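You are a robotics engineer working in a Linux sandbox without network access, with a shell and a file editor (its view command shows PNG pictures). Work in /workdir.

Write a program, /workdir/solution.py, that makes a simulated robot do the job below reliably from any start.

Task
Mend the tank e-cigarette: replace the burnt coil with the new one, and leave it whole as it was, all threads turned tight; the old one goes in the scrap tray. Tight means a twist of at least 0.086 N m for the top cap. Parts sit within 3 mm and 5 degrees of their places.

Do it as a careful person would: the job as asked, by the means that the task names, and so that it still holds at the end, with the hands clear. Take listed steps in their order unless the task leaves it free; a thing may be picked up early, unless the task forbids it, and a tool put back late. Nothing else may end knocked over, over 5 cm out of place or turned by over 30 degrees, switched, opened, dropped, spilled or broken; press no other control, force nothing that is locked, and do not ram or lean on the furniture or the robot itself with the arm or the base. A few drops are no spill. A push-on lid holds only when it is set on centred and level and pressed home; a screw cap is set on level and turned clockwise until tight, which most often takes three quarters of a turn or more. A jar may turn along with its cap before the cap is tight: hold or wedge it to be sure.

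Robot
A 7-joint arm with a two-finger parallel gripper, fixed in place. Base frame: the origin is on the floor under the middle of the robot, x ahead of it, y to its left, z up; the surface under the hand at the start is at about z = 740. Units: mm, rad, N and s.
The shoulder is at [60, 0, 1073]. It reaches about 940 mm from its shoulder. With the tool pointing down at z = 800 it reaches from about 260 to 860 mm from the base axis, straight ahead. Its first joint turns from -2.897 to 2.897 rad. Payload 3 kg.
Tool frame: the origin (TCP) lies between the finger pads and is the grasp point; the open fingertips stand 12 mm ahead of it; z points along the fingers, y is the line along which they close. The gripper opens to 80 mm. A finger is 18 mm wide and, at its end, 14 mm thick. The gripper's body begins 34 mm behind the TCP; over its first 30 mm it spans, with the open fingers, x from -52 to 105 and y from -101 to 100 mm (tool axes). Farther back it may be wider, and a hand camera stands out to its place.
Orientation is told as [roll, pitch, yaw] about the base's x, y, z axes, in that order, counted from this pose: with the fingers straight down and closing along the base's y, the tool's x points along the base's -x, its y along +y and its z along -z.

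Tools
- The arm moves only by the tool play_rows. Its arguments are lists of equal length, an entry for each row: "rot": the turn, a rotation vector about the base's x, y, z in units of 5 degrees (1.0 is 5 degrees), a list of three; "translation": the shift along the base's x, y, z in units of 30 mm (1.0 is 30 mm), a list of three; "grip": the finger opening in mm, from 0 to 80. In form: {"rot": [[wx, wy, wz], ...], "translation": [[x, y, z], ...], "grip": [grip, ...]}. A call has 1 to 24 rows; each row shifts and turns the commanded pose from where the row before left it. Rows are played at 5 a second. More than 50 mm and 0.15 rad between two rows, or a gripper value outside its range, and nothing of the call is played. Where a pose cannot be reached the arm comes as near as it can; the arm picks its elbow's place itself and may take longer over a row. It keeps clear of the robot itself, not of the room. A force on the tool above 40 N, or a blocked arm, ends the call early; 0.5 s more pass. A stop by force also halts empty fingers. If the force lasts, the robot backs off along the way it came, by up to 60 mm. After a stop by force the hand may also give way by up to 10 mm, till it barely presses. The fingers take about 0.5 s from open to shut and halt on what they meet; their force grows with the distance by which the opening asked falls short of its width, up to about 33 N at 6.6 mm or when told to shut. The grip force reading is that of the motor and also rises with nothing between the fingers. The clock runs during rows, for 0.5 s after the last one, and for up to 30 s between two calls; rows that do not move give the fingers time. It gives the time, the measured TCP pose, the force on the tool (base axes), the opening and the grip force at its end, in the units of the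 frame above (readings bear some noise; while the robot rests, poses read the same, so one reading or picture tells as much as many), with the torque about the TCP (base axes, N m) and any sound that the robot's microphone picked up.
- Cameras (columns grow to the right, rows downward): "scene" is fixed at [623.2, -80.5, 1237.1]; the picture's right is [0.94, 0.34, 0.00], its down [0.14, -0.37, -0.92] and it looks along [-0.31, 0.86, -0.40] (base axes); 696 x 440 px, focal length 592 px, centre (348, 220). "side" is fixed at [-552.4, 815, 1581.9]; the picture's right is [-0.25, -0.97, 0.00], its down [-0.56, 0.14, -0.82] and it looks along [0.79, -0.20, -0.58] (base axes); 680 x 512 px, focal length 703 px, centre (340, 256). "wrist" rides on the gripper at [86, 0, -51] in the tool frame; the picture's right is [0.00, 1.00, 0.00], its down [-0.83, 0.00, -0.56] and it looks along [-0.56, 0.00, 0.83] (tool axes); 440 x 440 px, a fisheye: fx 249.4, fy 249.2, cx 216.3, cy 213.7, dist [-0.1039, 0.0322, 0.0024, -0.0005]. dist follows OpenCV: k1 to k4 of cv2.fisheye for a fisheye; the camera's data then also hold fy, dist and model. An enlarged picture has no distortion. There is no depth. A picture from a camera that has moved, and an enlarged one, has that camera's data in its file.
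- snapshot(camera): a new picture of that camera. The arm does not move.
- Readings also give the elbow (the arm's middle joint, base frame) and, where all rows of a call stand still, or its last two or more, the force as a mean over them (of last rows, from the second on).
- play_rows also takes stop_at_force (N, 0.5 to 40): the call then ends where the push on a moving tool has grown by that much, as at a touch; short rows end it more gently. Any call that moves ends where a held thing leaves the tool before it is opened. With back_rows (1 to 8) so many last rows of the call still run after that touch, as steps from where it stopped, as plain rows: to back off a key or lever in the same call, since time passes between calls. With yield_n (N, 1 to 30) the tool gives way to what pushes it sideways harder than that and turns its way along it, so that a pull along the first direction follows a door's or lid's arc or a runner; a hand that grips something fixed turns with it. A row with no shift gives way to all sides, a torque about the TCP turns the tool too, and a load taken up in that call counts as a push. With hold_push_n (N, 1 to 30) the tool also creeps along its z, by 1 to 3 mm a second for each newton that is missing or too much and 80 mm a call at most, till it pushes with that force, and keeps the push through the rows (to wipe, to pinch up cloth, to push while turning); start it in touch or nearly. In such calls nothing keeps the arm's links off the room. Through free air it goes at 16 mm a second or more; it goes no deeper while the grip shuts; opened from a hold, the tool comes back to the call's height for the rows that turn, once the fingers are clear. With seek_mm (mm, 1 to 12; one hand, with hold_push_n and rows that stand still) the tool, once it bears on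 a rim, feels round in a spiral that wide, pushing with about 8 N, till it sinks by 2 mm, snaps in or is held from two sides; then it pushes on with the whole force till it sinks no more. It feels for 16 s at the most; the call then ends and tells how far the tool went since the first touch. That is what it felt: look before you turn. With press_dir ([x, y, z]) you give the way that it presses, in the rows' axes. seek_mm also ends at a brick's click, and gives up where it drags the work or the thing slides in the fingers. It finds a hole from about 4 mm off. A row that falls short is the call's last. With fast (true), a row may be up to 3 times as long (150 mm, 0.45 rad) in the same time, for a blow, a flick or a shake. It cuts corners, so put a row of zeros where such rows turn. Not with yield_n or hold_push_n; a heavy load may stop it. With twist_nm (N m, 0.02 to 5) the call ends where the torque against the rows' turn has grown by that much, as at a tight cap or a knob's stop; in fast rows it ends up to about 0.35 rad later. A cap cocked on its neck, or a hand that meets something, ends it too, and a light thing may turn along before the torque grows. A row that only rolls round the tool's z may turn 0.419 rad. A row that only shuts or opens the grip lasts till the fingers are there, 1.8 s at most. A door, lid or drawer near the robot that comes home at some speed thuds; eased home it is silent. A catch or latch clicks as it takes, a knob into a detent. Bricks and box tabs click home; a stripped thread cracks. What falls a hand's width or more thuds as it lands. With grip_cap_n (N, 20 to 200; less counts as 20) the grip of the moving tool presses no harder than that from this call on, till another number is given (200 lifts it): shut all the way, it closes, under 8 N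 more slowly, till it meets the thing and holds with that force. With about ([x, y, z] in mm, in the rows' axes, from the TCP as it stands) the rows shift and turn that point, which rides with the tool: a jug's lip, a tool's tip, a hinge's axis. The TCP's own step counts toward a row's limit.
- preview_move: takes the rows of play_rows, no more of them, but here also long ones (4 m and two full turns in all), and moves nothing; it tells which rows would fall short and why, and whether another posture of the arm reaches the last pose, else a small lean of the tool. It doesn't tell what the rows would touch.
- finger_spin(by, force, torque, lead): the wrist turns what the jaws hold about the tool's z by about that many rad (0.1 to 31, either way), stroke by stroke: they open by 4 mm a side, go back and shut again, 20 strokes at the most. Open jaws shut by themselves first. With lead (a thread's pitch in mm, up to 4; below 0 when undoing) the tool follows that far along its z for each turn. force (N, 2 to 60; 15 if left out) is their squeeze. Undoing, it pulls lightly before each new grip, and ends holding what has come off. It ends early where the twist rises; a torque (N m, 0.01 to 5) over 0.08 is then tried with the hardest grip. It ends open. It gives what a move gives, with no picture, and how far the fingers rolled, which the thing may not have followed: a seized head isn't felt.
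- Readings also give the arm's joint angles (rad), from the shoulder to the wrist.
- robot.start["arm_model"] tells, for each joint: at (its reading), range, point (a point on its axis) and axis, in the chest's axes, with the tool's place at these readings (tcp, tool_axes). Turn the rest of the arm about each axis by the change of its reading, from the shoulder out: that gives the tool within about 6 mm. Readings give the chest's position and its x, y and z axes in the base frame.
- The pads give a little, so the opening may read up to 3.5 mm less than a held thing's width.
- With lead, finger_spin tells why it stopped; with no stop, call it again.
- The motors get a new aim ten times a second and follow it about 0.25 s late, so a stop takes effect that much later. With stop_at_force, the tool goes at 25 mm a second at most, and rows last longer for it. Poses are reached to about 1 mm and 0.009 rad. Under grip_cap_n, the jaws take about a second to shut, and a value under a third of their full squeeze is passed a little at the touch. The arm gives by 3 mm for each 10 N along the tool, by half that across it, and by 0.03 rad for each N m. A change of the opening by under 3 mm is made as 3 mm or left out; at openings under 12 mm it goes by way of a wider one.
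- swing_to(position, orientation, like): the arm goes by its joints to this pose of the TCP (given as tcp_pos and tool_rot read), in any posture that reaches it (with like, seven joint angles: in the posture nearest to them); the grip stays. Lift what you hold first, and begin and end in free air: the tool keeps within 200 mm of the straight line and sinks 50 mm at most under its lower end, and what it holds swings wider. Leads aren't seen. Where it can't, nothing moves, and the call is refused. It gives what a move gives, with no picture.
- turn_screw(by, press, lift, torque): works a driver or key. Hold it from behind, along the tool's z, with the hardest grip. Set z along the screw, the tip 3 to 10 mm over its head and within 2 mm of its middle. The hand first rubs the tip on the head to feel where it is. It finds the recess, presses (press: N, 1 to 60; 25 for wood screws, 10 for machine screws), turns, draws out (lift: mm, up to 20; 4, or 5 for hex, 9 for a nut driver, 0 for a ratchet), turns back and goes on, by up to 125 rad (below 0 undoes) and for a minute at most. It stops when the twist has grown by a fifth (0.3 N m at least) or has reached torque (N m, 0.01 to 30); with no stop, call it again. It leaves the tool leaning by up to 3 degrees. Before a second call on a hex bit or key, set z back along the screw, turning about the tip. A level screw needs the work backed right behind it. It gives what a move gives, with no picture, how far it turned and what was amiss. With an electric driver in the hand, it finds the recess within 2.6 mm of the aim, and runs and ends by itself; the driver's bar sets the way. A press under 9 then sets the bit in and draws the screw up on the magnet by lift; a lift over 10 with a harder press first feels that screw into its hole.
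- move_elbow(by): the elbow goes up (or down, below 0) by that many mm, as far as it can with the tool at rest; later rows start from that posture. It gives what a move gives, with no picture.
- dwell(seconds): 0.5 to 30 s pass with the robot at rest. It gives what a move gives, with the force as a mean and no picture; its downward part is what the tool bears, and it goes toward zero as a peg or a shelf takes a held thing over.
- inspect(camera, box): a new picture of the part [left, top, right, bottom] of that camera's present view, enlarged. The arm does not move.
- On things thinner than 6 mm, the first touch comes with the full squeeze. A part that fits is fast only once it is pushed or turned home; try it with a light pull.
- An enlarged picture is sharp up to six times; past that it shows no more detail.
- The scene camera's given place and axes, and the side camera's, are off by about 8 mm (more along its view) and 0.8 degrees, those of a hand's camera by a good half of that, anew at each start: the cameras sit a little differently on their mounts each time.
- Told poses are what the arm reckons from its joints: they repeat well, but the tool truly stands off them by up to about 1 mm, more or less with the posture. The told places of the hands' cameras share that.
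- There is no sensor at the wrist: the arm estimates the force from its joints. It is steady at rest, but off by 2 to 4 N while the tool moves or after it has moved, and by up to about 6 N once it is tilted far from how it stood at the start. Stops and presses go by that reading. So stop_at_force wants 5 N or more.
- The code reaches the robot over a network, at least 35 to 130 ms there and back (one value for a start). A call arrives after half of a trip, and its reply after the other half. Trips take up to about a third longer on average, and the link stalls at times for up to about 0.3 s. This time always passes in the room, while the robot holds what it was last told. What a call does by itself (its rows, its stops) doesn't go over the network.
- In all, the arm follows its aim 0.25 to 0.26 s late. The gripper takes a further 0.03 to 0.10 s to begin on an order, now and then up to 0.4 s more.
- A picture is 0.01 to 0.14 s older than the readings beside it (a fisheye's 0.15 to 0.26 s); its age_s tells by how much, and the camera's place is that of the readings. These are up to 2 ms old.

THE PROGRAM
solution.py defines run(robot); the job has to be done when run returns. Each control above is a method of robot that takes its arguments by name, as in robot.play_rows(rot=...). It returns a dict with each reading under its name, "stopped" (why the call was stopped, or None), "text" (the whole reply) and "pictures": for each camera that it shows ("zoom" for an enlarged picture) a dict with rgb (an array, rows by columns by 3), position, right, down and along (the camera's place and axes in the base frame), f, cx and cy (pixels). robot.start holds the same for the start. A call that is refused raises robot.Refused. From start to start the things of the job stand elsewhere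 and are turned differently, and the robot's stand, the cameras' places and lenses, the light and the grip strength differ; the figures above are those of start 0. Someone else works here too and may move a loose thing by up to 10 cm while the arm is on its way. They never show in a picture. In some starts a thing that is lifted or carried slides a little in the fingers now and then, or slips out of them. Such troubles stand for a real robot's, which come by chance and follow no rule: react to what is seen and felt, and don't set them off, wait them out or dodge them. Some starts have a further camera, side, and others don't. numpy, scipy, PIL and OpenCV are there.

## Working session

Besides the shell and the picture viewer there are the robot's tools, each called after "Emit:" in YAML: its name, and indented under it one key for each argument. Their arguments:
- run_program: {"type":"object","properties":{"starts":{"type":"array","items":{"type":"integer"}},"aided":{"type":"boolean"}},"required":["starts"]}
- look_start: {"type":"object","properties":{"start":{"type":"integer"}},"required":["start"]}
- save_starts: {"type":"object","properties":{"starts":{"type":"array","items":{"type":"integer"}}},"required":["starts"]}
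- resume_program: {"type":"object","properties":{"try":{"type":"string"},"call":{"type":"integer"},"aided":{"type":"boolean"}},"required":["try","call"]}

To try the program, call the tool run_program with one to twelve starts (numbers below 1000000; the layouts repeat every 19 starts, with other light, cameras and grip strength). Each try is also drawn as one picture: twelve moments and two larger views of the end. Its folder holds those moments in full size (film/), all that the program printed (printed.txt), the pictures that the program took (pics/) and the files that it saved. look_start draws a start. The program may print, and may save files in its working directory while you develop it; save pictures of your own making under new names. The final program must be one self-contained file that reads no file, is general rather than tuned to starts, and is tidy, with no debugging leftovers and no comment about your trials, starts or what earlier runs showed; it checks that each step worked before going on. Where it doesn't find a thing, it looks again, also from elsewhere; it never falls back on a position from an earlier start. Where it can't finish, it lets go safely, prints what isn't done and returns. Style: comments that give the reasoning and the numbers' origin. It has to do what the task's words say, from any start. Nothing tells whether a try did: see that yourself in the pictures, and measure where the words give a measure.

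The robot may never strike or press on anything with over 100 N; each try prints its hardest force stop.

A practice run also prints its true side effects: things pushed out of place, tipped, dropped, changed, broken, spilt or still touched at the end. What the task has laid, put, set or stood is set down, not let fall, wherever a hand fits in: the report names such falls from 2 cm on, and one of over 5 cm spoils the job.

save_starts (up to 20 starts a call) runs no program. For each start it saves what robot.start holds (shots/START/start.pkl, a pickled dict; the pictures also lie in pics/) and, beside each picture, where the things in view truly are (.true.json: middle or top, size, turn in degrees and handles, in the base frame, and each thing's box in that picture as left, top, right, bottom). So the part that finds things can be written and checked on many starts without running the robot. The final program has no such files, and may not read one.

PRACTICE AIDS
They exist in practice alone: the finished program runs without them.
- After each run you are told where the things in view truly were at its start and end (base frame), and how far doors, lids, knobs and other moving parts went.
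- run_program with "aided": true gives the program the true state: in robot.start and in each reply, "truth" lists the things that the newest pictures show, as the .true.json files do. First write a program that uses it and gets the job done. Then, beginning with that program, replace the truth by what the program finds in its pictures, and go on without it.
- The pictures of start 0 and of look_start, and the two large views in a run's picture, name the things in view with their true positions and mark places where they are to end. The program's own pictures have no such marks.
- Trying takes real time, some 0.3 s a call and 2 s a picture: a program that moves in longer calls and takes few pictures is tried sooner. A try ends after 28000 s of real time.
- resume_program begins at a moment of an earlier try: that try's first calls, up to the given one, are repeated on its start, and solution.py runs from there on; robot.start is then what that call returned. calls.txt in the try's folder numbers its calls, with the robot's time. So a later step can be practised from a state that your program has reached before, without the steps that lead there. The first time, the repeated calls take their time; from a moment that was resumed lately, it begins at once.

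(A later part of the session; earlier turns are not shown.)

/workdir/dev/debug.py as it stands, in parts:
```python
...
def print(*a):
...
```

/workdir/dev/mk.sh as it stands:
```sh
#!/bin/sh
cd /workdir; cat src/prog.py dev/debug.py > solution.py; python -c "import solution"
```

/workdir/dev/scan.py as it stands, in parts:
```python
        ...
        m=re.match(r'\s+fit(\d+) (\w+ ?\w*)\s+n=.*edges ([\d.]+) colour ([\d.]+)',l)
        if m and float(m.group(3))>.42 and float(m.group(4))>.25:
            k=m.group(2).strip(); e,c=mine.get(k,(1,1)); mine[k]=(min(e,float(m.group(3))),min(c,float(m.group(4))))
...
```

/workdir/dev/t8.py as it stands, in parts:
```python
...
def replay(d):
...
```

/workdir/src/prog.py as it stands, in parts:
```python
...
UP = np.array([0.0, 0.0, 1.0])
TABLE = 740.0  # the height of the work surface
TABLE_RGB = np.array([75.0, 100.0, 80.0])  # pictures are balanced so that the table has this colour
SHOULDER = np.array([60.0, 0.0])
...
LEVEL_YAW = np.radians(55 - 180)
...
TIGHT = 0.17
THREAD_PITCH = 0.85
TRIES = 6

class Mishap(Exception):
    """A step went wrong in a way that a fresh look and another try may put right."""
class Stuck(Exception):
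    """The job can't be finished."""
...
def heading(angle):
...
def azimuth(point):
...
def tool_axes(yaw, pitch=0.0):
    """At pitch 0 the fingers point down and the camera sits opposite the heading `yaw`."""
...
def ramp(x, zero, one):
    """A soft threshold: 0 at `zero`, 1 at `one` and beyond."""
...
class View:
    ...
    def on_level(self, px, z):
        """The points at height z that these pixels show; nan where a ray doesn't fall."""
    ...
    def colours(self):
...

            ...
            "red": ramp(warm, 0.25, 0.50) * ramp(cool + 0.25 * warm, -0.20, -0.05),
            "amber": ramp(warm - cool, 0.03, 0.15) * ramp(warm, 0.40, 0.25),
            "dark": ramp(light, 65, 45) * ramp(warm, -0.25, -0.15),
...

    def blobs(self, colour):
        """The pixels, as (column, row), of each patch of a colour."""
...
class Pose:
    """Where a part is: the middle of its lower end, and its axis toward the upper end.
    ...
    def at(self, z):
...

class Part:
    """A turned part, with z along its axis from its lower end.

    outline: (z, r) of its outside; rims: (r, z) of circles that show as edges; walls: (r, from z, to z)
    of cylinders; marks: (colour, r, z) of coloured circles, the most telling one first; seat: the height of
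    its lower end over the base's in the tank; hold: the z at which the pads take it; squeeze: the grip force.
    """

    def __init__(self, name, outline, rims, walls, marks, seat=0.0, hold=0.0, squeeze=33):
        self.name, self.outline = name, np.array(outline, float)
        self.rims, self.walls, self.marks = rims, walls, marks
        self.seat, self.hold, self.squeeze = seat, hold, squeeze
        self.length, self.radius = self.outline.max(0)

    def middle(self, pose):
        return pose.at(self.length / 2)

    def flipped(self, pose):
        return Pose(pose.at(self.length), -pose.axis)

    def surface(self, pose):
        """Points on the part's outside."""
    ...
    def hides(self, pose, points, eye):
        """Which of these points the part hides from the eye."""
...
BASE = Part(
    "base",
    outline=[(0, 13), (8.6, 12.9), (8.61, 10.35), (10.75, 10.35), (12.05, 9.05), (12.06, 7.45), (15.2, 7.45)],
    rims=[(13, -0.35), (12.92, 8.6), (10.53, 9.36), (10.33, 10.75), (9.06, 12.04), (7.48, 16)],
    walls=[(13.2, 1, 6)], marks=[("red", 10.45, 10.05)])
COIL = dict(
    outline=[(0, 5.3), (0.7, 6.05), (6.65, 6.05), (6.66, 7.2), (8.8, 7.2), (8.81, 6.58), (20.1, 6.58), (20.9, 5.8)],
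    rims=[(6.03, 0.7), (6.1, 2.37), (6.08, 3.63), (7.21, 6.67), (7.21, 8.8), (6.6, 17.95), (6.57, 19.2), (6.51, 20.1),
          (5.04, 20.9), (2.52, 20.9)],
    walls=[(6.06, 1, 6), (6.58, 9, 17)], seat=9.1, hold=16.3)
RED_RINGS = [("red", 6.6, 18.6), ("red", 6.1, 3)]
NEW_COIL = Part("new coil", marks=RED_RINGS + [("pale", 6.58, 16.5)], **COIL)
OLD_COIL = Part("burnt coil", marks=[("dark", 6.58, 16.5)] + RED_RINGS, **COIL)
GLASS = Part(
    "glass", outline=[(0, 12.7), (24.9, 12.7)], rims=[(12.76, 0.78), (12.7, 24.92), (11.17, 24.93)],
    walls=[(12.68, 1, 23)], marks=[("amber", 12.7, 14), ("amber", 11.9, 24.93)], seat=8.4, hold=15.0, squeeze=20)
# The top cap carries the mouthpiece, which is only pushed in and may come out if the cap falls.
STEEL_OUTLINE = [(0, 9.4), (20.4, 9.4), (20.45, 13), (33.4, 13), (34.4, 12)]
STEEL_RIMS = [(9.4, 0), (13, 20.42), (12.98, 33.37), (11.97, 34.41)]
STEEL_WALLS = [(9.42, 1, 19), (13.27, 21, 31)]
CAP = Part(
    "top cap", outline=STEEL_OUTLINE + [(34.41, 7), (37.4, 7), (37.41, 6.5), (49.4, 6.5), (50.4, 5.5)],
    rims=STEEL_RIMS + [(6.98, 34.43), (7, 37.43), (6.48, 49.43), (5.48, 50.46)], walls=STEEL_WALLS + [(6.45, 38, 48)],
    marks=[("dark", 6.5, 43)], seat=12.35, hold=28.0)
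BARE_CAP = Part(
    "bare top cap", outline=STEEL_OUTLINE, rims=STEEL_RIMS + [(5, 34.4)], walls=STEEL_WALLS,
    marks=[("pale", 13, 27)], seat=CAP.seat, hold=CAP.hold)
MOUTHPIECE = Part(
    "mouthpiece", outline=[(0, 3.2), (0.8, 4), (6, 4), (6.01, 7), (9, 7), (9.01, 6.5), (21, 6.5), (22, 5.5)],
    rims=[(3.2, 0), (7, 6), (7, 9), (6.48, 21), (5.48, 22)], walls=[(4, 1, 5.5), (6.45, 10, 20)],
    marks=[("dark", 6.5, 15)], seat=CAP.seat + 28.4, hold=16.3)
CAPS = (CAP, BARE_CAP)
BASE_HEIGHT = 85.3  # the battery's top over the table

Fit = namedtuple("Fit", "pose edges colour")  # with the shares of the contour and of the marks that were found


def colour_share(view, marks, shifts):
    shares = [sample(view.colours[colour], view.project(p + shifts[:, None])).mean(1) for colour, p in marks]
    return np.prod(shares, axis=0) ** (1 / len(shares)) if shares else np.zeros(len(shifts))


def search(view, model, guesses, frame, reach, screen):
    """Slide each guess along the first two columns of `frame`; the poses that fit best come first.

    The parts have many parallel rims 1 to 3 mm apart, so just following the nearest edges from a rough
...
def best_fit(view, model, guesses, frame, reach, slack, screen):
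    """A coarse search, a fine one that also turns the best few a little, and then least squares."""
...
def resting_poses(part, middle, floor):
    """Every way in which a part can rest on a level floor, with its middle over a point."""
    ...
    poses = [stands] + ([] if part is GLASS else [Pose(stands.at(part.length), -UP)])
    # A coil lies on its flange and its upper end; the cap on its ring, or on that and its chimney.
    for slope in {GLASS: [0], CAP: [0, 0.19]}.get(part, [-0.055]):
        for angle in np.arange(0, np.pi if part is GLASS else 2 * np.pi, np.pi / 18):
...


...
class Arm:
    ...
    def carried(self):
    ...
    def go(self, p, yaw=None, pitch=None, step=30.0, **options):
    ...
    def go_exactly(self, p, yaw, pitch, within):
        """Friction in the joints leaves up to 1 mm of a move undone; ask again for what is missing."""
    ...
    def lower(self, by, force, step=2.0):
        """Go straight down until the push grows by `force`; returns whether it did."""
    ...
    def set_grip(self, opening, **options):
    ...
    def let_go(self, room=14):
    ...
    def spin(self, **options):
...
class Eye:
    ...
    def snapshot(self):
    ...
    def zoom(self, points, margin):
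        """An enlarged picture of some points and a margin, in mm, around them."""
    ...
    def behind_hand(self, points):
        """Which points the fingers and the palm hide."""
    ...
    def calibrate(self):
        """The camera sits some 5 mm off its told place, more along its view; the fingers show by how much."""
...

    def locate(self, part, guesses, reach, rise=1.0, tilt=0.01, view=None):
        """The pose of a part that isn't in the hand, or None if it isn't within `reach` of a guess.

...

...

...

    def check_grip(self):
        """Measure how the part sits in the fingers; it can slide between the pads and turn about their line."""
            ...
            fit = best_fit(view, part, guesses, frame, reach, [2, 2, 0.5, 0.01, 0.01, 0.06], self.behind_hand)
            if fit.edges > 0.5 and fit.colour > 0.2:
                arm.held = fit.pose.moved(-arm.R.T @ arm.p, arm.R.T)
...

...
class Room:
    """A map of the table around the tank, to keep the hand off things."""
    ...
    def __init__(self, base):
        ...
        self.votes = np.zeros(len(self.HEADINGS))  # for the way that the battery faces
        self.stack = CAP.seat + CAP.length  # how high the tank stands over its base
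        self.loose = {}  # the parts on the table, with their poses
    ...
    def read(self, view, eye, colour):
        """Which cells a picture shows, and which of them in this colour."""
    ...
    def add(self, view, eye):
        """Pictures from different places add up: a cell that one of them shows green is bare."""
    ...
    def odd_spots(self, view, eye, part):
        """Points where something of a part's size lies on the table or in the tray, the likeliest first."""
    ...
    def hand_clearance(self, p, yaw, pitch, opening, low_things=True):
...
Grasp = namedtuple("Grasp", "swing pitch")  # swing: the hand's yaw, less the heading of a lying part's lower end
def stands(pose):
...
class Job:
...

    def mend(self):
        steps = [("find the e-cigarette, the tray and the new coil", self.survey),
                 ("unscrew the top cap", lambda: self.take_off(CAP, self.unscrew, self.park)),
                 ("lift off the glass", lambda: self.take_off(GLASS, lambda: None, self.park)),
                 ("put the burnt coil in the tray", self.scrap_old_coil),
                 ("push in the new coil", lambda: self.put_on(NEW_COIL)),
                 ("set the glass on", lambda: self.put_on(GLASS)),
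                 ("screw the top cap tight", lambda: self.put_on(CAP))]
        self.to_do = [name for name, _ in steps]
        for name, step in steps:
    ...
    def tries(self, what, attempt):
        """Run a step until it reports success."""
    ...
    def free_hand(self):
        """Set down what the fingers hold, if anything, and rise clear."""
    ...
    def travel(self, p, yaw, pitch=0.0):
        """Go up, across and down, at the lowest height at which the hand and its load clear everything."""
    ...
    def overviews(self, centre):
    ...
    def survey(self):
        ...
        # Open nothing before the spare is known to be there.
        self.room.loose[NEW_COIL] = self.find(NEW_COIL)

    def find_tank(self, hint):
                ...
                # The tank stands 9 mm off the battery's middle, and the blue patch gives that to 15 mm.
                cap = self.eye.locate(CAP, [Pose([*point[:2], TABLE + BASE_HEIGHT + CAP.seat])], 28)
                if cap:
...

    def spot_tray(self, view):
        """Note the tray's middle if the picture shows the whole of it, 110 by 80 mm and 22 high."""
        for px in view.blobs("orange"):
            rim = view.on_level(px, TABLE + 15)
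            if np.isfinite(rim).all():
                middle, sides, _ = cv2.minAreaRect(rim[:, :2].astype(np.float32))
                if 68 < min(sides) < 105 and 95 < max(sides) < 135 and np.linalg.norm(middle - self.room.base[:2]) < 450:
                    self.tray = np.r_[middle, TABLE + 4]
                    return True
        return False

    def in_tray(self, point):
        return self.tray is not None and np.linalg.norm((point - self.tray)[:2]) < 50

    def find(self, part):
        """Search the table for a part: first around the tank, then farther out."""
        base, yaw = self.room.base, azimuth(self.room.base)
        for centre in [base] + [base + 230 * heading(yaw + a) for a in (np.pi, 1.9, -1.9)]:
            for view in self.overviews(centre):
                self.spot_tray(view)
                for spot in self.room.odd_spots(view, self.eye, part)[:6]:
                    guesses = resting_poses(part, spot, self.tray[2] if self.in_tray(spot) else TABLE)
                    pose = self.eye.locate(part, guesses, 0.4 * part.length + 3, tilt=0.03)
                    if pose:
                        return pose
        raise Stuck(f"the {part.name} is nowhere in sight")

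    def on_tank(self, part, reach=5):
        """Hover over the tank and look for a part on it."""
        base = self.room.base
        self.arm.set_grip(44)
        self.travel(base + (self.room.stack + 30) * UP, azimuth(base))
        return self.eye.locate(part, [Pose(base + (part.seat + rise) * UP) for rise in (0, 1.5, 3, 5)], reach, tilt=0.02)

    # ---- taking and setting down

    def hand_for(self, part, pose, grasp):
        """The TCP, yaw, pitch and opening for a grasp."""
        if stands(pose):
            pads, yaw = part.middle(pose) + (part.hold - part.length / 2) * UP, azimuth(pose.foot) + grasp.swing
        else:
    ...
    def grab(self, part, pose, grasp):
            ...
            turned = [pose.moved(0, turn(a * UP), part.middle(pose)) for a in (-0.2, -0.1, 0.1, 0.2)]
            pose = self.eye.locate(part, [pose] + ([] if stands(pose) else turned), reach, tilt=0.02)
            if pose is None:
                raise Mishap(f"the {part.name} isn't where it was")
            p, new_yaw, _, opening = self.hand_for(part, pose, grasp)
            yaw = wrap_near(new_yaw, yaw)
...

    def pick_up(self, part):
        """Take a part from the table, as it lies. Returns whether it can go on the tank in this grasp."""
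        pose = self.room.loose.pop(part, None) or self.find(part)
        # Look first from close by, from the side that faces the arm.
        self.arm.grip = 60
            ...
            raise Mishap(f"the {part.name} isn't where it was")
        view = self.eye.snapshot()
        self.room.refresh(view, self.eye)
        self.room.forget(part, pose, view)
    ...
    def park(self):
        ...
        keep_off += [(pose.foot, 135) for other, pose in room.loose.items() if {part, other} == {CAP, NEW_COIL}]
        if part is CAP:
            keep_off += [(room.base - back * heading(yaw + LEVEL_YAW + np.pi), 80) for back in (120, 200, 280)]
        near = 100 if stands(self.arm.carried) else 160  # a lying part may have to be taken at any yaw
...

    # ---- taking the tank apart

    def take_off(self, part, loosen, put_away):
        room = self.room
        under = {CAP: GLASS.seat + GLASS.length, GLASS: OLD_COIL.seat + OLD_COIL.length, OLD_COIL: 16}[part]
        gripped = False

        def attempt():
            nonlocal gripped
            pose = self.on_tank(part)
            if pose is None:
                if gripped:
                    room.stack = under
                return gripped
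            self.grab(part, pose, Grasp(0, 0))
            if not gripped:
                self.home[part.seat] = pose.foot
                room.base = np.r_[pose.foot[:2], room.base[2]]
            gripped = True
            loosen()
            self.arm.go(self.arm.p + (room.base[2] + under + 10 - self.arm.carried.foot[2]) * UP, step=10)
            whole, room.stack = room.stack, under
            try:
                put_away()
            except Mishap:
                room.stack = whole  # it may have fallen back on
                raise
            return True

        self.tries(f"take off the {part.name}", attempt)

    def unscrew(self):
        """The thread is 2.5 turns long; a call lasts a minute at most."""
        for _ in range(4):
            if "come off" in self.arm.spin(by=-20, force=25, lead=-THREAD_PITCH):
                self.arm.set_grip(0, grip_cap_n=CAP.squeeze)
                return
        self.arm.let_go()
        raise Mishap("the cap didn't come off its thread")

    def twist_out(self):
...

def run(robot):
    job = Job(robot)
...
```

```bash
cd /workdir && cp src/prog.py src/prog_v1.py && python - <<'E'
s=open('src/prog.py').read()
def rep(old,new,cnt=1):
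    global s
    assert s.count(old)>=1,old
    s=s.replace(old,new)
def between(a,b,new):
    global s
    i=s.index(a); j=s.index(b,i); s=s[:i]+new+s[j:]
rep("TRIES = 6","TRIES = 10")
between('class Part:','    def middle(self, pose):\n        return pose.at(self.length / 2)\n\n    def flipped','''class Part:
    """A turned part, with z along its axis from its lower end.

    outline: (z, r) of its outside; rims: (r, z) of circles that show as edges; walls: (r, from z, to z)
    of cylinders; marks: (colour, r, z) of coloured circles, the most telling one first; slopes: those
    of its axis when it lies on its side; after: the part that goes on the tank before it; seat: the
    height of its lower end over the base's; hold: the z at which the pads take it; squeeze: their force.
    """

    def __init__(self, name, outline, rims, walls, marks, slopes=(0,), after=None, seat=0.0, hold=0.0, squeeze=33):
        self.name, self.outline = name, np.array(outline, float)
        self.rims, self.walls, self.marks, self.slopes = rims, walls, marks, slopes
        self.after, self.seat, self.hold, self.squeeze = after, seat, hold, squeeze
        self.length, self.radius = self.outline.max(0)
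        self.top = seat + self.length

''')
between('COIL = dict(','def colour_share','''COIL = dict(
    outline=[(0, 5.3), (0.7, 6.05), (6.65, 6.05), (6.66, 7.2), (8.8, 7.2), (8.81, 6.58), (20.1, 6.58), (20.9, 5.8)],
    rims=[(6.03, 0.7), (6.1, 2.37), (6.08, 3.63), (7.21, 6.67), (7.21, 8.8), (6.6, 17.95), (6.57, 19.2), (6.51, 20.1),
          (5.04, 20.9), (2.52, 20.9)],
    walls=[(6.06, 1, 6), (6.58, 9, 17)], slopes=[-0.055], after=BASE, seat=9.1, hold=16.3)
NEW_COIL = Part("new coil", marks=[("red", 6.6, 18.6), ("red", 6.1, 3), ("pale", 6.58, 16.5)], **COIL)
OLD_COIL = Part("burnt coil", marks=[("dark", 6.58, 16.5)], **COIL)
GLASS = Part(
    "glass", outline=[(0, 12.7), (24.9, 12.7)], rims=[(12.76, 0.78), (12.7, 24.92), (11.17, 24.93)],
    walls=[(12.68, 1, 23)], marks=[("amber", 12.7, 14), ("amber", 11.9, 24.93)],
    after=NEW_COIL, seat=8.4, hold=15.0, squeeze=20)
# The top cap carries the mouthpiece, which is only pushed in and may come out if the cap falls.
STEEL_OUTLINE = [(0, 9.4), (20.4, 9.4), (20.45, 13), (33.4, 13), (34.4, 12)]
STEEL_RIMS = [(9.4, 0), (13, 20.42), (12.98, 33.37), (11.97, 34.41)]
STEEL_WALLS = [(9.42, 1, 19), (13.27, 21, 31)]
STEEL = dict(slopes=[0, 0.19], after=GLASS, seat=12.35, hold=28.0)
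CAP = Part(
    "top cap", outline=STEEL_OUTLINE + [(34.41, 7), (37.4, 7), (37.41, 6.5), (49.4, 6.5), (50.4, 5.5)],
    rims=STEEL_RIMS + [(6.98, 34.43), (7, 37.43), (6.48, 49.43), (5.48, 50.46)],
    walls=STEEL_WALLS + [(6.45, 38, 48)], marks=[("dark", 6.5, 43)], **STEEL)
BARE_CAP = Part(
    "bare top cap", outline=STEEL_OUTLINE, rims=STEEL_RIMS + [(5, 34.4)], walls=STEEL_WALLS,
    marks=[("pale", 13, 27)], **STEEL)
MOUTHPIECE = Part(
    "mouthpiece", outline=[(0, 3.2), (0.8, 4), (6, 4), (6.01, 7), (9, 7), (9.01, 6.5), (21, 6.5), (22, 5.5)],
    rims=[(3.2, 0), (7, 6), (7, 9), (6.48, 21), (5.48, 22)], walls=[(4, 1, 5.5), (6.45, 10, 20)],
    marks=[("dark", 6.5, 15)], slopes=[-0.042], after=BARE_CAP, seat=CAP.seat + 28.4, hold=16.3)
CAPS = (CAP, BARE_CAP)
BASE_HEIGHT = 85.3  # the battery's top over the table


def guises(part):
    return CAPS if part in CAPS else (part,)


class Fit(namedtuple("Fit", "pose edges colour")):
    """A pose, with the shares of the contour and of the marks that the picture shows there.

    Straight edges of other things match up to two thirds of a contour, but not its colours too. Glare
    on the table can spoil the colours, though they alone tell the two coils apart.
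    """

    @property
    def likely(self):
        return self.edges > (0.47 if self.colour > 0.35 else 0.7)

    @property
    def certain(self):
        return self.edges > 0.55 and self.colour > 0.35


''')
rep('''    # A coil lies on its flange and its upper end; the cap on its ring, or on that and its chimney.
    for slope in {GLASS: [0], CAP: [0, 0.19]}.get(part, [-0.055]):''','''    for slope in part.slopes:''')
between('    def locate(self','    def check_grip','''    def locate(self, part, guesses, reach, tilt=0.02, strict=False):
        """The pose of a part that isn't in the hand, or None if it isn't within `reach` of a guess.

        tilt: by how much its axis may differ from the guess; strict: whether it might be something else.
        """
        arm = self.arm
        view = self.zoom(np.concatenate([part.surface(guess) for guess in guesses]), reach + 2)

        def screen(points):
            hidden = self.behind_hand(points)
            if arm.part:
                hidden |= arm.part.hides(arm.carried, points, view.eye)
            if self.room and part is not BASE:
                hidden |= BASE.hides(Pose(self.room.base), points, view.eye)
            return hidden

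        fit = best_fit(view, part, guesses, np.eye(3), reach, [3, 3, 1, tilt, tilt, 0.1], screen)
        return fit.pose if (fit.certain if strict else fit.likely) else None

''')
rep("if fit.edges > 0.5 and fit.colour > 0.2:","if fit.likely:")
rep("self.stack = CAP.seat + CAP.length  #","self.stack = CAP.top  #")
rep("self.eye.locate(CAP, [Pose([*point[:2], TABLE + BASE_HEIGHT + CAP.seat])], 28)","self.eye.locate(CAP, [Pose([*point[:2], TABLE + BASE_HEIGHT + CAP.seat])], 28, tilt=0.01)")
between('    def mend(self):','        self.to_do = [name','''    def mend(self):
        steps = [("find the e-cigarette, the tray and the new coil", self.survey),
                 ("unscrew the top cap", lambda: self.take_off(CAP, self.park)),
                 ("lift off the glass", lambda: self.take_off(GLASS, self.park)),
                 ("put the burnt coil in the tray", self.scrap_old_coil),
                 ("push in the new coil", lambda: self.put_on(NEW_COIL)),
                 ("set the glass on", lambda: self.put_on(GLASS)),
                 ("screw the top cap tight, with its mouthpiece", self.close_tank)]
''')
rep("        self.room.loose[NEW_COIL] = self.find(NEW_COIL)\n","        self.find(NEW_COIL)\n")
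between('    def spot_tray(self','    # ---- taking and setting down','''    def spot_tray(self, view):
        """Note the tray's outline if the picture shows the whole of it, 110 by 80 mm and 22 high."""
        for px in view.blobs("orange"):
            rim = view.on_level(px, TABLE + 15)
            if np.isfinite(rim).all():
                middle, sides, angle = cv2.minAreaRect(rim[:, :2].astype(np.float32))
                if 68 < min(sides) < 105 and 95 < max(sides) < 135 and np.hypot(*(middle - self.room.base[:2])) < 450:
                    self.tray = cv2.boxPoints((middle, (80, 110) if sides[0] < sides[1] else (110, 80), angle))
                    return True
        return False

    def in_tray(self, point):
        return self.tray is not None and cv2.pointPolygonTest(self.tray, point[:2].tolist(), False) > 0

    def on_table(self, part, point, reach, strict=False):
        """Look from here for a part that rests near a point. Returns its guise and its pose, or None."""
        for guise in guises(part):
            guesses = resting_poses(guise, point, TRAY_FLOOR if self.in_tray(point) else TABLE)
            pose = self.eye.locate(guise, guesses, reach, tilt=0.03, strict=strict)
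            if pose:
                return guise, pose
        return None

    def look_closely(self, part, point):
        """As on_table, from right above the point: from the arm's side, or else from left or right."""
        self.arm.grip = 60
        for swing in (0, 1.2, -1.2):
            yaw = azimuth(point) + swing
            hovers = [np.r_[point[:2], TABLE + height] for height in (150, 200, 250, 330)]
            self.travel(next((p for p in hovers if self.room.hand_clearance(p, yaw, 0, 60) > 8), hovers[-1]), yaw)
            found = self.on_table(part, point, 14, strict=True)
            if found:
                self.room.loose[found[0]] = found[1]
                return found
        return None

    def find(self, part):
        """Search the table for a part: first around the tank, then farther out."""
        room, yaw = self.room, azimuth(self.room.base)
        self.blocked.clear()
        for centre in [room.base] + [room.base + 230 * heading(yaw + a) for a in (np.pi, 1.9, -1.9)]:
            others = [other.middle(pose) for other, pose in room.loose.items()]
            for view in self.overviews(centre):
                self.spot_tray(view)
                spots = [spot for spot in room.odd_spots(view, self.eye, part)
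                         if all(np.hypot(*(spot - other)[:2]) > 15 for other in others)]
                for spot in spots[:8]:
                    rough = self.on_table(part, spot, 0.4 * part.length + 4)
                    if rough:
                        found = self.look_closely(part, rough[0].middle(rough[1]))
                        if found:
                            return found
                        others.append(spot)
                        break
        raise Stuck(f"the {part.name} is nowhere in sight")

    def where(self, part):
        """Look where a part was last seen, or else search for it; the hand ends right above it."""
        last = [guise.middle(self.room.loose.pop(guise)) for guise in guises(part) if guise in self.room.loose]
        return (last and self.look_closely(part, last[0])) or self.find(part)

    def on_tank(self, part):
        """Hover over the tank and look for a part on it. Returns its guise and its pose, or None."""
        room = self.room
        room.stack = guises(part)[0].top + 5  # it may stand proud
        self.arm.grip = 44
        self.travel(room.base + (room.stack + 25) * UP, azimuth(room.base))
        for guise in guises(part):
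            pose = self.eye.locate(guise, [Pose(room.base + (part.seat + rise) * UP) for rise in (0, 1.5, 3, 5)], 5)
            if pose:
                return guise, pose
        room.stack = part.after.top
        return None

''')
rep("TABLE_RGB = ","TRAY_FLOOR = TABLE + 4\nTABLE_RGB = ")
rep('''            pose = self.eye.locate(part, [pose] + ([] if stands(pose) else turned), reach, tilt=0.02)
            if pose is None:
                raise Mishap(f"the {part.name} isn't where it was")
''','''            seen = self.eye.locate(part, [pose] + ([] if stands(pose) else turned), reach)
            # From low down the holder may hide it, but by then the fingers stand around it.
            if above and not seen:
                self.blocked.add((part, grasp))
                raise Mishap(f"the {part.name} isn't where it was")
            pose = seen or pose
''')
rep("p, new_yaw, _, opening = ","p, new_yaw, _, _ = ")
between('    def pick_up(self','        view = self.eye.snapshot()\n        self.room.refresh','''    def pick_up(self, part):
        """Take a part from the table, as it lies. Returns whether it can go on the tank in this grasp."""
        part, pose = self.where(part)
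''')
rep('''        if part is CAP:
            keep_off +=''','''        if part is CAP:
            keep_off +=''')
between('    # ---- taking the tank apart','def run(robot):','''    # ---- taking the tank apart

    def take_off(self, part, put_away):
        def attempt():
            found = self.on_tank(part)
            if found:
                if part.seat not in self.home:
                    self.home[part.seat] = found[1].foot
                    self.room.base = np.r_[found[1].foot[:2], self.room.base[2]]
                self.lift_off(*found)
                put_away()
            elif part.seat in self.home:
                self.where(part)  # it got away in an earlier try
            return part.seat in self.home

        self.tries(f"take off the {part.name}", attempt)

    def lift_off(self, part, pose):
        """Take a part that is on the tank, free it and lift it 10 mm clear."""
        arm, room = self.arm, self.room
        self.grab(part, pose, Grasp(0, 0))
        if part in CAPS:
            self.unscrew()
        elif part is GLASS:
            if not self.comes_free(arm.p):
                self.twist_out()
        else:
            self.twist_out()
        room.stack = part.after.top
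        arm.go(arm.p + (room.base[2] + room.stack + 10 - arm.carried.foot[2]) * UP, step=10)

    def comes_free(self, seated_at):
        """Lift the held part 8 mm off its seat and see whether the base stays down; if not, set it back.

        The battery stands loose in its holder, 25 mm deep, and comes along with a part that holds on.
        """
        arm = self.arm
        arm.go(seated_at + 8 * UP, step=4)
        base = self.eye.locate(BASE, [Pose(self.room.base + rise * UP) for rise in range(10)], 2)
        if base and base.foot[2] < self.room.base[2] + 1.5:
            return True
        arm.lower(arm.p[2] - seated_at[2], 8)
        return False

    def unscrew(self):
        """The thread is 2.5 turns long. finger_spin's light pull may lift the battery and end it early."""
        arm = self.arm
        seated_at = arm.p
        for _ in range(8):
            if "come off" in arm.spin(by=-20, force=25, lead=-THREAD_PITCH):
                arm.set_grip(0, grip_cap_n=CAP.squeeze)
                if self.comes_free(seated_at + 2.5 * THREAD_PITCH * UP):
                    return
                arm.lower(arm.p[2] - seated_at[2], 6, step=1.0)
        arm.let_go()
        raise Mishap("the cap didn't come off its thread")

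    def twist_out(self):
        """Free a part from an O-ring that holds more than the battery weighs.

        Twisted to and fro under a slight lift, a coil creeps out by 2 mm a rad.
        """
        arm = self.arm
        p, yaw = arm.p, arm.yaw
        for _ in range(3):
            for stroke in range(1, 9):
                arm.go(p + min(1.5 + stroke, 8) * UP, yaw + stroke % 2, 0.0)
            if self.comes_free(p):
                return
        name = arm.part.name
        arm.let_go()
        raise Mishap(f"the {name} sticks fast")

    def look_at_tray(self, pitch=0.0):
        """The tray is loose, so look at it afresh from close by. Returns its middle."""
        def look():
            middle = self.tray.mean(0)
            self.travel(np.r_[middle, max(self.arm.p[2], TABLE + 130)], azimuth(middle), pitch)
            return self.spot_tray(self.eye.snapshot())

        if self.tray is None or not look():
            if not any(self.spot_tray(view) for view in self.overviews(self.room.base)):
                raise Stuck("the scrap tray is nowhere in sight")
            look()
        return np.r_[self.tray.mean(0), TRAY_FLOOR]

    def into_tray(self):
        middle = self.look_at_tray(self.pitch_to_rest())
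        # The arm reaches 785 mm from its shoulder here, and the fingers have 16 mm to spare in the tray.
        nearer = np.clip(np.linalg.norm(middle[:2] - SHOULDER) - 785, 0, 16)
        self.set_down([middle - nearer * heading(azimuth(middle))], low_things=False)

    def scrap_old_coil(self):
        def lies_in_tray():
            return self.in_tray(OLD_COIL.middle(self.room.loose[OLD_COIL]))

        def attempt():
            self.look_at_tray()
            if OLD_COIL in self.room.loose and lies_in_tray() or self.where(OLD_COIL) and lies_in_tray():
                return True
            self.pick_up(OLD_COIL)
            self.into_tray()
            return False

        self.take_off(OLD_COIL, self.into_tray)
        self.tries("put the burnt coil in the tray", attempt)

    # ---- building the tank up

    def put_on(self, part, maybe_on=False):
        """Put a part on the tank until it is seen to sit right. Returns the guise in which it does."""
        room, arm = self.room, self.arm
        tight = False

        def attempt():
            nonlocal part, maybe_on, tight
            found = self.on_tank(part) if maybe_on else None
            if found:
                part = found[0]
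                if self.seated(*found) and (tight or part not in CAPS):
                    room.stack = part.top
                    return True
                self.lift_off(*found)
            else:
                maybe_on = False
                if not self.pick_up(part):
                    self.park()
                    return False
            maybe_on, tight = True, False
            self.mount()
            if part in CAPS:
                self.screw_tight()
                tight = True
            return False

        self.tries(f"put the {part.name} on", attempt)
        return part

    def seated(self, part, pose):
        """Whether a part sits as it did before, well within the 3 mm and 5 degrees that the task allows.

        A coil that isn't pushed home stands 4 mm proud, and a cap that is two turns short 1.7 mm.
        """
        off = pose.foot - self.home[part.seat]
        return np.hypot(*off[:2]) < 2.5 and off[2] < 1.3 and pose.axis[2] > np.cos(np.radians(4))

    def mount(self):
        """Bring the held part over the tank, line it up by sight and lower it home."""
        arm, room, eye, part = self.arm, self.room, self.eye, self.arm.part
        below = BASE if part is GLASS else part.after

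        def hand_at(foot):
            pitch = np.arctan2(arm.held.axis[0], -arm.held.axis[2])
            yaw = azimuth(foot) + (LEVEL_YAW if pitch > 1 else 0)
            return foot - tool_axes(yaw, pitch) @ arm.held.foot, yaw, pitch

        eye.check_grip()
        # From 30 mm over the stack the camera sees its top past the held part.
        self.travel(*hand_at(room.base + (room.stack + 30) * UP))
        for _ in range(3):
            arm.go(*hand_at(room.base + (room.stack + 30) * UP))
            seen = eye.locate(below, [Pose(room.base + below.seat * UP)], 5, tilt=0.01)
            if seen is None:
                raise Mishap(f"the {below.name} can't be made out under the {part.name}")
            base = seen.foot - below.seat * UP
            arm.go(*hand_at(base + (room.stack + 4) * UP))
            if not eye.check_grip():
                raise Mishap(f"the {part.name} can't be made out in the fingers")
            arm.go_exactly(*hand_at(base + (room.stack + 4) * UP), 0.5)
            if self.push_home(base[2] + part.seat):
                # Only a hand that points down along the cap can go on to turn it.
                if part not in CAPS or abs(arm.pitch) > 0.03:
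                    arm.let_go()
                    arm.go(arm.p + 25 * UP)
                return
        raise Mishap(f"the {part.name} doesn't go home")

    def push_home(self, seat):
        """Lower the held part toward a height; returns whether it has gone in far enough to stay."""
        arm, part = self.arm, self.arm.part
        if part in CAPS:
            seat += 2.3  # it comes to rest on the start of its thread
        # A push fit's O-ring takes some 12 N. The arm gives by 3 mm for each 10 N.
        for force in (7, 7) if part in (GLASS, *CAPS) else (15, 25):
            arm.lower(arm.carried.foot[2] - seat + force / 3, force, step=1.0)
            if arm.carried.foot[2] < seat + 1.3:
                return True
        return part not in CAPS and arm.carried.foot[2] < seat + 4.5

    def screw_tight(self):
        arm = self.arm
        if not arm.part:
            found = self.on_tank(CAP)
            if not found:
                raise Mishap("the cap didn't stay on the tank")
            self.grab(*found, Grasp(0, 0))
        arm.part = None  # finger_spin ends open
        for _ in range(5):
            if "twist at the wrist rose" in arm.spin(by=20, force=25, torque=TIGHT, lead=THREAD_PITCH):
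                arm.set_grip(44)
                return
        raise Mishap("the cap turns without getting tight")

    def close_tank(self):
        self.home[MOUTHPIECE.seat] = self.home[CAP.seat] + (MOUTHPIECE.seat - CAP.seat) * UP
        self.put_on(MOUTHPIECE, maybe_on=self.put_on(CAP) is CAP)

    def stand_clear(self):
        self.free_hand()
        self.arm.go(np.r_[self.arm.p[:2], max(self.arm.p[2], TABLE + 300)])


''')
open('src/prog.py','w').write(s)
E
dev/mk.sh; sed -i 's/float(m.group(3))>.42 and float(m.group(4))>.25/float(m.group(3))>(.47 if float(m.group(4))>.35 else .7)/' dev/scan.py
```

```text
(no output)
```

Emit:
run_program:
  starts: [26,35,13,14]
  aided: true

```text
start 26: the program ran to its end; ended at 397 s after 197 calls; force stops 0; side effects: none; picture: runs/031_start26/film.png
truly, at the start (base frame, mm): tank glass middle [354.0, 566.0, 846.0], turned -45.0 degrees; new coil middle [393.0, 628.0, 747.0], turned 132.0 degrees; top cap middle [354.0, 566.0, 855.0], turned -45.0 degrees; mouthpiece middle [354.0, 566.0, 877.0], turned -45.0 degrees; scrap tray top [198.0, 721.0, 744.0], turned -45.0 degrees
truly, at the end (base frame, mm): tank glass middle [354.0, 566.0, 846.0], turned 33.0 degrees; new coil middle [353.0, 566.0, 845.0], turned -62.0 degrees; top cap middle [353.0, 566.0, 855.0], turned 104.0 degrees; mouthpiece middle [353.0, 566.0, 877.0], turned 104.0 degrees; burnt coil middle [199.0, 724.0, 754.0], turned -31.0 degrees; scrap tray top [198.0, 722.0, 744.0], turned -45.0 degrees; returned e-cigarette middle [347.0, 572.0, 793.0], turned -45.0 degrees; coil block middle [467.0, 438.0, 748.0], turned -45.0 degrees; scrap tray middle [198.0, 722.0, 751.0], turned -45.0 degrees; tank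 leaflet middle [653.0, 684.0, 873.0], turned -52.0 degrees

start 35: the program ran to its end; ended at 427 s after 204 calls; force stops 0; side effects: none; picture: runs/031_start35/film.png
truly, at the start (base frame, mm): tank glass middle [600.0, 100.0, 846.0], turned -90.0 degrees; new coil middle [643.0, -41.0, 747.0], turned 101.0 degrees; top cap middle [600.0, 100.0, 855.0], turned -90.0 degrees; mouthpiece middle [600.0, 100.0, 877.0], turned -90.0 degrees; scrap tray top [600.0, 320.0, 744.0], turned -90.0 degrees
truly, at the end (base frame, mm): tank glass middle [600.0, 101.0, 846.0], turned 84.0 degrees; new coil middle [600.0, 100.0, 844.0], turned -47.0 degrees; top cap middle [600.0, 100.0, 855.0], turned 60.0 degrees; mouthpiece middle [600.0, 100.0, 877.0], turned 60.0 degrees; burnt coil middle [600.0, 321.0, 754.0], turned -70.0 degrees; scrap tray top [600.0, 320.0, 744.0], turned -90.0 degrees; returned e-cigarette middle [600.0, 109.0, 793.0], turned -89.0 degrees; coil block middle [590.0, -70.0, 748.0], turned -90.0 degrees; tank leaflet middle [857.0, -25.0, 873.0], turned -98.0 degrees; scrap tray middle [600.0, 320.0, 751.0], turned -90.0 degrees
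While trying to put the new coil on: the new coil isn't where it was.

start 13: the program ran to its end; ended at 379 s after 188 calls; force stops 0; side effects: none; picture: runs/031_start13/film.png
truly, at the start (base frame, mm): tank glass middle [389.0, 530.0, 846.0], turned -45.0 degrees; new coil middle [301.0, 535.0, 747.0], turned -45.0 degrees; top cap middle [389.0, 530.0, 855.0], turned -45.0 degrees; mouthpiece middle [389.0, 530.0, 877.0], turned -45.0 degrees; scrap tray top [233.0, 686.0, 744.0], turned -45.0 degrees; returned e-cigarette middle [383.0, 537.0, 793.0], turned -45.0 degrees; coil block middle [502.0, 403.0, 748.0], turned -45.0 degrees
truly, at the end (base frame, mm): tank glass middle [389.0, 531.0, 846.0], turned -36.0 degrees; new coil middle [389.0, 531.0, 845.0], turned -65.0 degrees; top cap middle [389.0, 531.0, 855.0], turned 98.0 degrees; mouthpiece middle [389.0, 531.0, 877.0], turned 98.0 degrees; burnt coil middle [234.0, 687.0, 754.0], turned -32.0 degrees; scrap tray top [233.0, 686.0, 744.0], turned -45.0 degrees; returned e-cigarette middle [382.0, 537.0, 793.0], turned -45.0 degrees; coil block middle [502.0, 403.0, 748.0], turned -45.0 degrees; tank leaflet middle [617.0, 703.0, 873.0], turned -35.0 degrees; scrap tray middle [233.0, 686.0, 751.0], turned -45.0 degrees

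start 14: the program ran to its end; ended at 389 s after 194 calls; force stops 0; side effects: none; picture: runs/031_start14/film.png
truly, at the start (base frame, mm): tank glass middle [460.0, 601.0, 846.0], turned -45.0 degrees; new coil middle [369.0, 748.0, 747.0], turned 146.0 degrees; top cap middle [460.0, 601.0, 855.0], turned -45.0 degrees; mouthpiece middle [460.0, 601.0, 877.0], turned -45.0 degrees; scrap tray top [372.0, 559.0, 744.0], turned 46.0 degrees
truly, at the end (base frame, mm): tank glass middle [459.0, 601.0, 846.0], turned -46.0 degrees; new coil middle [459.0, 601.0, 845.0], turned -70.0 degrees; top cap middle [459.0, 601.0, 855.0], turned 99.0 degrees; mouthpiece middle [459.0, 601.0, 877.0], turned 99.0 degrees; burnt coil middle [373.0, 561.0, 754.0], turned -39.0 degrees; scrap tray top [373.0, 560.0, 744.0], turned 46.0 degrees; returned e-cigarette middle [453.0, 608.0, 793.0], turned -45.0 degrees; scrap tray middle [373.0, 560.0, 751.0], turned 46.0 degrees; coil block middle [573.0, 474.0, 748.0], turned -45.0 degrees; tank leaflet middle [713.0, 747.0, 873.0], turned -49.0 degrees
```

```bash
cd /workdir && python dev/scan.py runs/031_*; for s in 26 35 13 14; do echo == $s; grep -E "fit.* (base|mouthpiece)" runs/031_start$s/log.txt | cut -c4-130;  grep -E "fit.*top cap +n=4" runs/031_start$s/log.txt | cut -c4-130; done
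```

```text
031_start13 | spin-16.4, t156 pop, t232 snap, spin15.79 | fin 0.93/0.96 top 0.77/0.73 new 0.66/0.31 bas 0.76/0.01 gla 0.78/0.71 bur 0.81/1.00 mou 0.87/0.97
031_start14 | t20 reach, spin-16.2, t166 pop, t245 snap, spin16.05 | fin 0.93/0.96 top 0.77/0.96 new 0.60/0.49 bas 0.76/0.00 gla 0.79/0.81 bur 0.83/1.00 mou 0.89/1.00
031_start26 | spin-16.4, t162 pop, t249 slid [-0.44  0.01  0.87 -0.    0.    0.03], t254 snap, spin15.79 | fin 0.97/0.97 top 0.73/0.77 new 0.60/0.50 bas 0.77/0.04 gla 0.79/0.70 bur 0.75/1.00 mou 0.83/0.89
031_start35 | spin-16.5, t168 pop, t205 the new coil isn't where it was., t277 snap, spin15.97 | fin 0.97/0.96 top 0.76/0.74 new 0.63/0.65 bas 0.76/0.00 gla 0.79/0.69 bur 0.82/1.00 mou 0.87/1.00
== 26
fit017 base       n=10 reach=2 foot [354.43 564.95 825.54] axis [-0.004  0.004  1.   ] edges 0.90 colour 0.04  (9.9 px/mm, 0.4s
fit023 base       n=10 reach=2 foot [353.9  565.27 825.95] axis [-0.005 -0.007  1.   ] edges 0.95 colour 1.00  (9.5 px/mm, 0.3s
fit029 base       n=10 reach=2 foot [353.95 565.52 826.09] axis [-0.004 -0.007  1.   ] edges 0.90 colour 1.00  (9.5 px/mm, 0.4s
fit041 base       n=1 reach=5 foot [353.86 564.86 825.81] axis [-0.002  0.002  1.   ] edges 0.80 colour 0.65  (6.6 px/mm, 0.1s)
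fit048 base       n=1 reach=5 foot [354.25 566.23 825.8 ] axis [-0.004 -0.007  1.   ] edges 0.77 colour 1.00  (9.5 px/mm, 0.1s)
fit058 mouthpiece n=4 reach=5 foot [353.77 566.29 866.8 ] axis [-0.005 -0.01   1.   ] edges 0.83 colour 0.89  (9.9 px/mm, 0.3s)
fit014 top cap    n=4 reach=5 foot [353.63 566.33 838.37] axis [-0.002 -0.009  1.   ] edges 0.82 colour 0.93  (5.7 px/mm, 0.5s)
fit057 top cap    n=4 reach=5 foot [353.98 566.56 838.27] axis [-0.004 -0.008  1.   ] edges 0.82 colour 0.95  (5.6 px/mm, 0.5s)
== 35
fit009 base       n=10 reach=2 foot [599.94 101.18 825.05] axis [-0.005 -0.002  1.   ] edges 0.84 colour 0.00  (10.0 px/mm, 0.4
fit015 base       n=10 reach=2 foot [599.16 100.84 824.83] axis [ 0.002 -0.002  1.   ] edges 0.96 colour 1.00  (9.5 px/mm, 0.3s
fit021 base       n=10 reach=2 foot [599.01 100.52 824.94] axis [ 0.004 -0.002  1.   ] edges 0.89 colour 1.00  (9.5 px/mm, 0.4s
fit036 base       n=1 reach=5 foot [599.66 100.6  825.36] axis [-0.003 -0.002  1.   ] edges 0.76 colour 0.81  (6.7 px/mm, 0.1s)
fit043 base       n=1 reach=5 foot [599.43 100.5  825.71] axis [ 0.    -0.004  1.   ] edges 0.77 colour 1.00  (9.1 px/mm, 0.1s)
fit053 mouthpiece n=4 reach=5 foot [599.2  100.52 866.49] axis [-0.    -0.003  1.   ] edges 0.87 colour 1.00  (10.0 px/mm, 0.3s
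fit006 top cap    n=4 reach=5 foot [599.3  100.21 837.56] axis [ 0.002 -0.002  1.   ] edges 0.84 colour 1.00  (5.7 px/mm, 0.6s)
fit052 top cap    n=4 reach=5 foot [599.5  100.62 837.64] axis [ 0.003 -0.002  1.   ] edges 0.82 colour 1.00  (5.7 px/mm, 0.6s)
== 13
fit009 base       n=10 reach=2 foot [389.45 530.88 825.64] axis [-0.003 -0.004  1.   ] edges 0.83 colour 0.01  (10.0 px/mm, 0.4
fit015 base       n=10 reach=2 foot [388.68 530.5  825.51] axis [0.005 0.001 1.   ] edges 0.97 colour 1.00  (9.4 px/mm, 0.3s)
fit021 base       n=10 reach=2 foot [388.64 529.89 825.84] axis [0.005 0.001 1.   ] edges 0.93 colour 1.00  (9.6 px/mm, 0.3s)
fit033 base       n=1 reach=5 foot [389.33 530.26 825.61] axis [-0.001 -0.005  1.   ] edges 0.76 colour 0.69  (6.7 px/mm, 0.1s)
fit040 base       n=1 reach=5 foot [388.88 529.81 825.72] axis [ 0.005 -0.002  1.   ] edges 0.76 colour 1.00  (9.2 px/mm, 0.1s)
fit050 mouthpiece n=4 reach=5 foot [388.32 530.58 866.92] axis [ 0.002 -0.005  1.   ] edges 0.87 colour 0.97  (9.8 px/mm, 0.3s)
fit006 top cap    n=4 reach=5 foot [388.31 530.52 838.05] axis [ 0.003 -0.003  1.   ] edges 0.83 colour 1.00  (5.7 px/mm, 0.5s)
fit049 top cap    n=4 reach=5 foot [388.66 530.74 838.12] axis [ 0.002 -0.002  1.   ] edges 0.85 colour 0.96  (5.7 px/mm, 0.5s)
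== 14
fit009 base       n=10 reach=2 foot [460.2  601.44 825.67] axis [ 0.001 -0.     1.   ] edges 0.81 colour 0.00  (9.9 px/mm, 0.4s
fit015 base       n=10 reach=2 foot [459.53 600.61 825.77] axis [ 0.002 -0.003  1.   ] edges 0.96 colour 1.00  (9.6 px/mm, 0.3s
fit021 base       n=10 reach=2 foot [459.57 601.17 825.78] axis [-0.004  0.003  1.   ] edges 0.92 colour 1.00  (9.9 px/mm, 0.3s
fit033 base       n=1 reach=5 foot [459.99 600.98 825.46] axis [-0.    -0.001  1.   ] edges 0.78 colour 0.42  (6.6 px/mm, 0.1s)
fit040 base       n=1 reach=5 foot [459.67 601.03 825.62] axis [ 0.002 -0.003  1.   ] edges 0.76 colour 1.00  (8.8 px/mm, 0.1s)
fit050 mouthpiece n=4 reach=5 foot [459.38 601.07 866.36] axis [-0.001 -0.006  1.   ] edges 0.89 colour 1.00  (9.9 px/mm, 0.3s)
fit006 top cap    n=4 reach=5 foot [459.4  601.01 837.95] axis [ 0.    -0.004  1.   ] edges 0.88 colour 1.00  (5.9 px/mm, 0.5s)
fit049 top cap    n=4 reach=5 foot [459.27 601.06 837.8 ] axis [-0.    -0.004  1.   ] edges 0.88 colour 1.00  (5.8 px/mm, 0.5s)
```

```bash
cd /workdir && python - <<'E'
s=open('src/prog.py').read()
s=s.replace('''            "amber": ramp(''','''            "reddish": ramp(warm, 0.15, 0.35),  # an O-ring, also through the glass
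            "amber": ramp(''').replace('marks=[("red", 10.45, 10.05)])','marks=[("reddish", 10.45, 10.05)])')
open('src/prog.py','w').write(s)
E
python - <<'E'
import sys; sys.path.insert(0,'/workdir/dev'); from rp import *
from t8 import replay
o=[]
for f in sorted(glob.glob('/workdir/runs/031*/fit*.pkl')):
    d=L(f)
    if d['name']=='base': fit=replay(d); o.append('%.2f/%.2f>%.2f/%.2f'%(d['edges'],d['colour'],fit.edges,fit.colour))
print(' '.join(o))
E
cat > dev/resume.py <<'E'
def _run(robot):
    robot.start=dict(robot.start); robot.start['pictures']=robot.snapshot(camera='wrist')['pictures']
    j=Job(robot); a=j.arm
    a.go(np.r_[a.p[:2],1060]); 
    for v in j.overviews(np.r_[BASE_XY,TABLE]):
        j.eye.calibrate(); break
    j.room=j.eye.room=Room(np.r_[BASE_XY,TABLE+BASE_HEIGHT]); j.room.stack=STACK
    for v in j.overviews(j.room.base): j.room.add(v,j.eye); j.spot_tray(v)
    for p in (CAP,GLASS,NEW_COIL): j.home[p.seat]=j.room.base+p.seat*UP
    try: STEPS(j)
    except (Stuck,Mishap) as e: print('Stopped:',e)
    j.stand_clear()
E
cat > dev/mkr.sh <<'E'
#!/bin/sh
# usage: mkr.sh "x,y" stack "steps"
cd /workdir; cat src/prog.py dev/debug.py dev/resume.py > solution.py
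printf 'BASE_XY=np.array([%s]); STACK=%s\ndef STEPS(j): %s\n' "$1" "$2" "$3" >> solution.py; python -c "import solution"
E
chmod +x dev/mkr.sh; dev/mkr.sh "599.3,100.3" 16 "j.put_on(NEW_COIL); j.put_on(GLASS); j.close_tank()"
```

```text
0.83/0.01>0.84/0.15 0.97/1.00>0.97/1.00 0.93/1.00>0.93/1.00 0.76/0.69>0.77/0.91 0.76/1.00>0.76/1.00 0.81/0.00>0.81/0.00 0.96/1.00>0.96/1.00 0.92/1.00>0.92/1.00 0.78/0.42>0.77/0.67 0.76/1.00>0.76/1.00 0.90/0.04>0.90/0.33 0.95/1.00>0.95/1.00 0.90/1.00>0.90/1.00 0.80/0.65>0.80/0.91 0.77/1.00>0.77/1.00 0.84/0.00>0.84/0.09 0.96/1.00>0.96/1.00 0.89/1.00>0.89/1.00 0.76/0.81>0.76/0.97 0.77/1.00>0.77/1.00
```

Emit:
resume_program:
  try: "029_start35"
  call: 100
  aided: true

```text
start 35: the program ran to its end; ended at 606 s after 221 calls; force stops 0; side effects: none; picture: runs/032_start35/film.png
truly, at the start (base frame, mm): tank glass middle [600.0, 100.0, 846.0], turned -90.0 degrees; new coil middle [643.0, -41.0, 747.0], turned 101.0 degrees; top cap middle [600.0, 100.0, 855.0], turned -90.0 degrees; mouthpiece middle [600.0, 100.0, 877.0], turned -90.0 degrees; scrap tray top [600.0, 320.0, 744.0], turned -90.0 degrees
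truly, at the end (base frame, mm): tank glass middle [600.0, 100.0, 846.0], turned -90.0 degrees; new coil middle [600.0, 100.0, 844.0], turned -116.0 degrees; top cap middle [600.0, 100.0, 855.0], turned -81.0 degrees; mouthpiece middle [600.0, 100.0, 877.0], turned -59.0 degrees; burnt coil middle [601.0, 321.0, 754.0], turned -70.0 degrees; scrap tray top [600.0, 320.0, 744.0], turned -90.0 degrees; returned e-cigarette middle [600.0, 109.0, 793.0], turned -89.0 degrees; coil block middle [590.0, -70.0, 748.0], turned -90.0 degrees; tank leaflet middle [857.0, -25.0, 873.0], turned -98.0 degrees; scrap tray middle [600.0, 320.0, 751.0], turned -90.0 degrees
```

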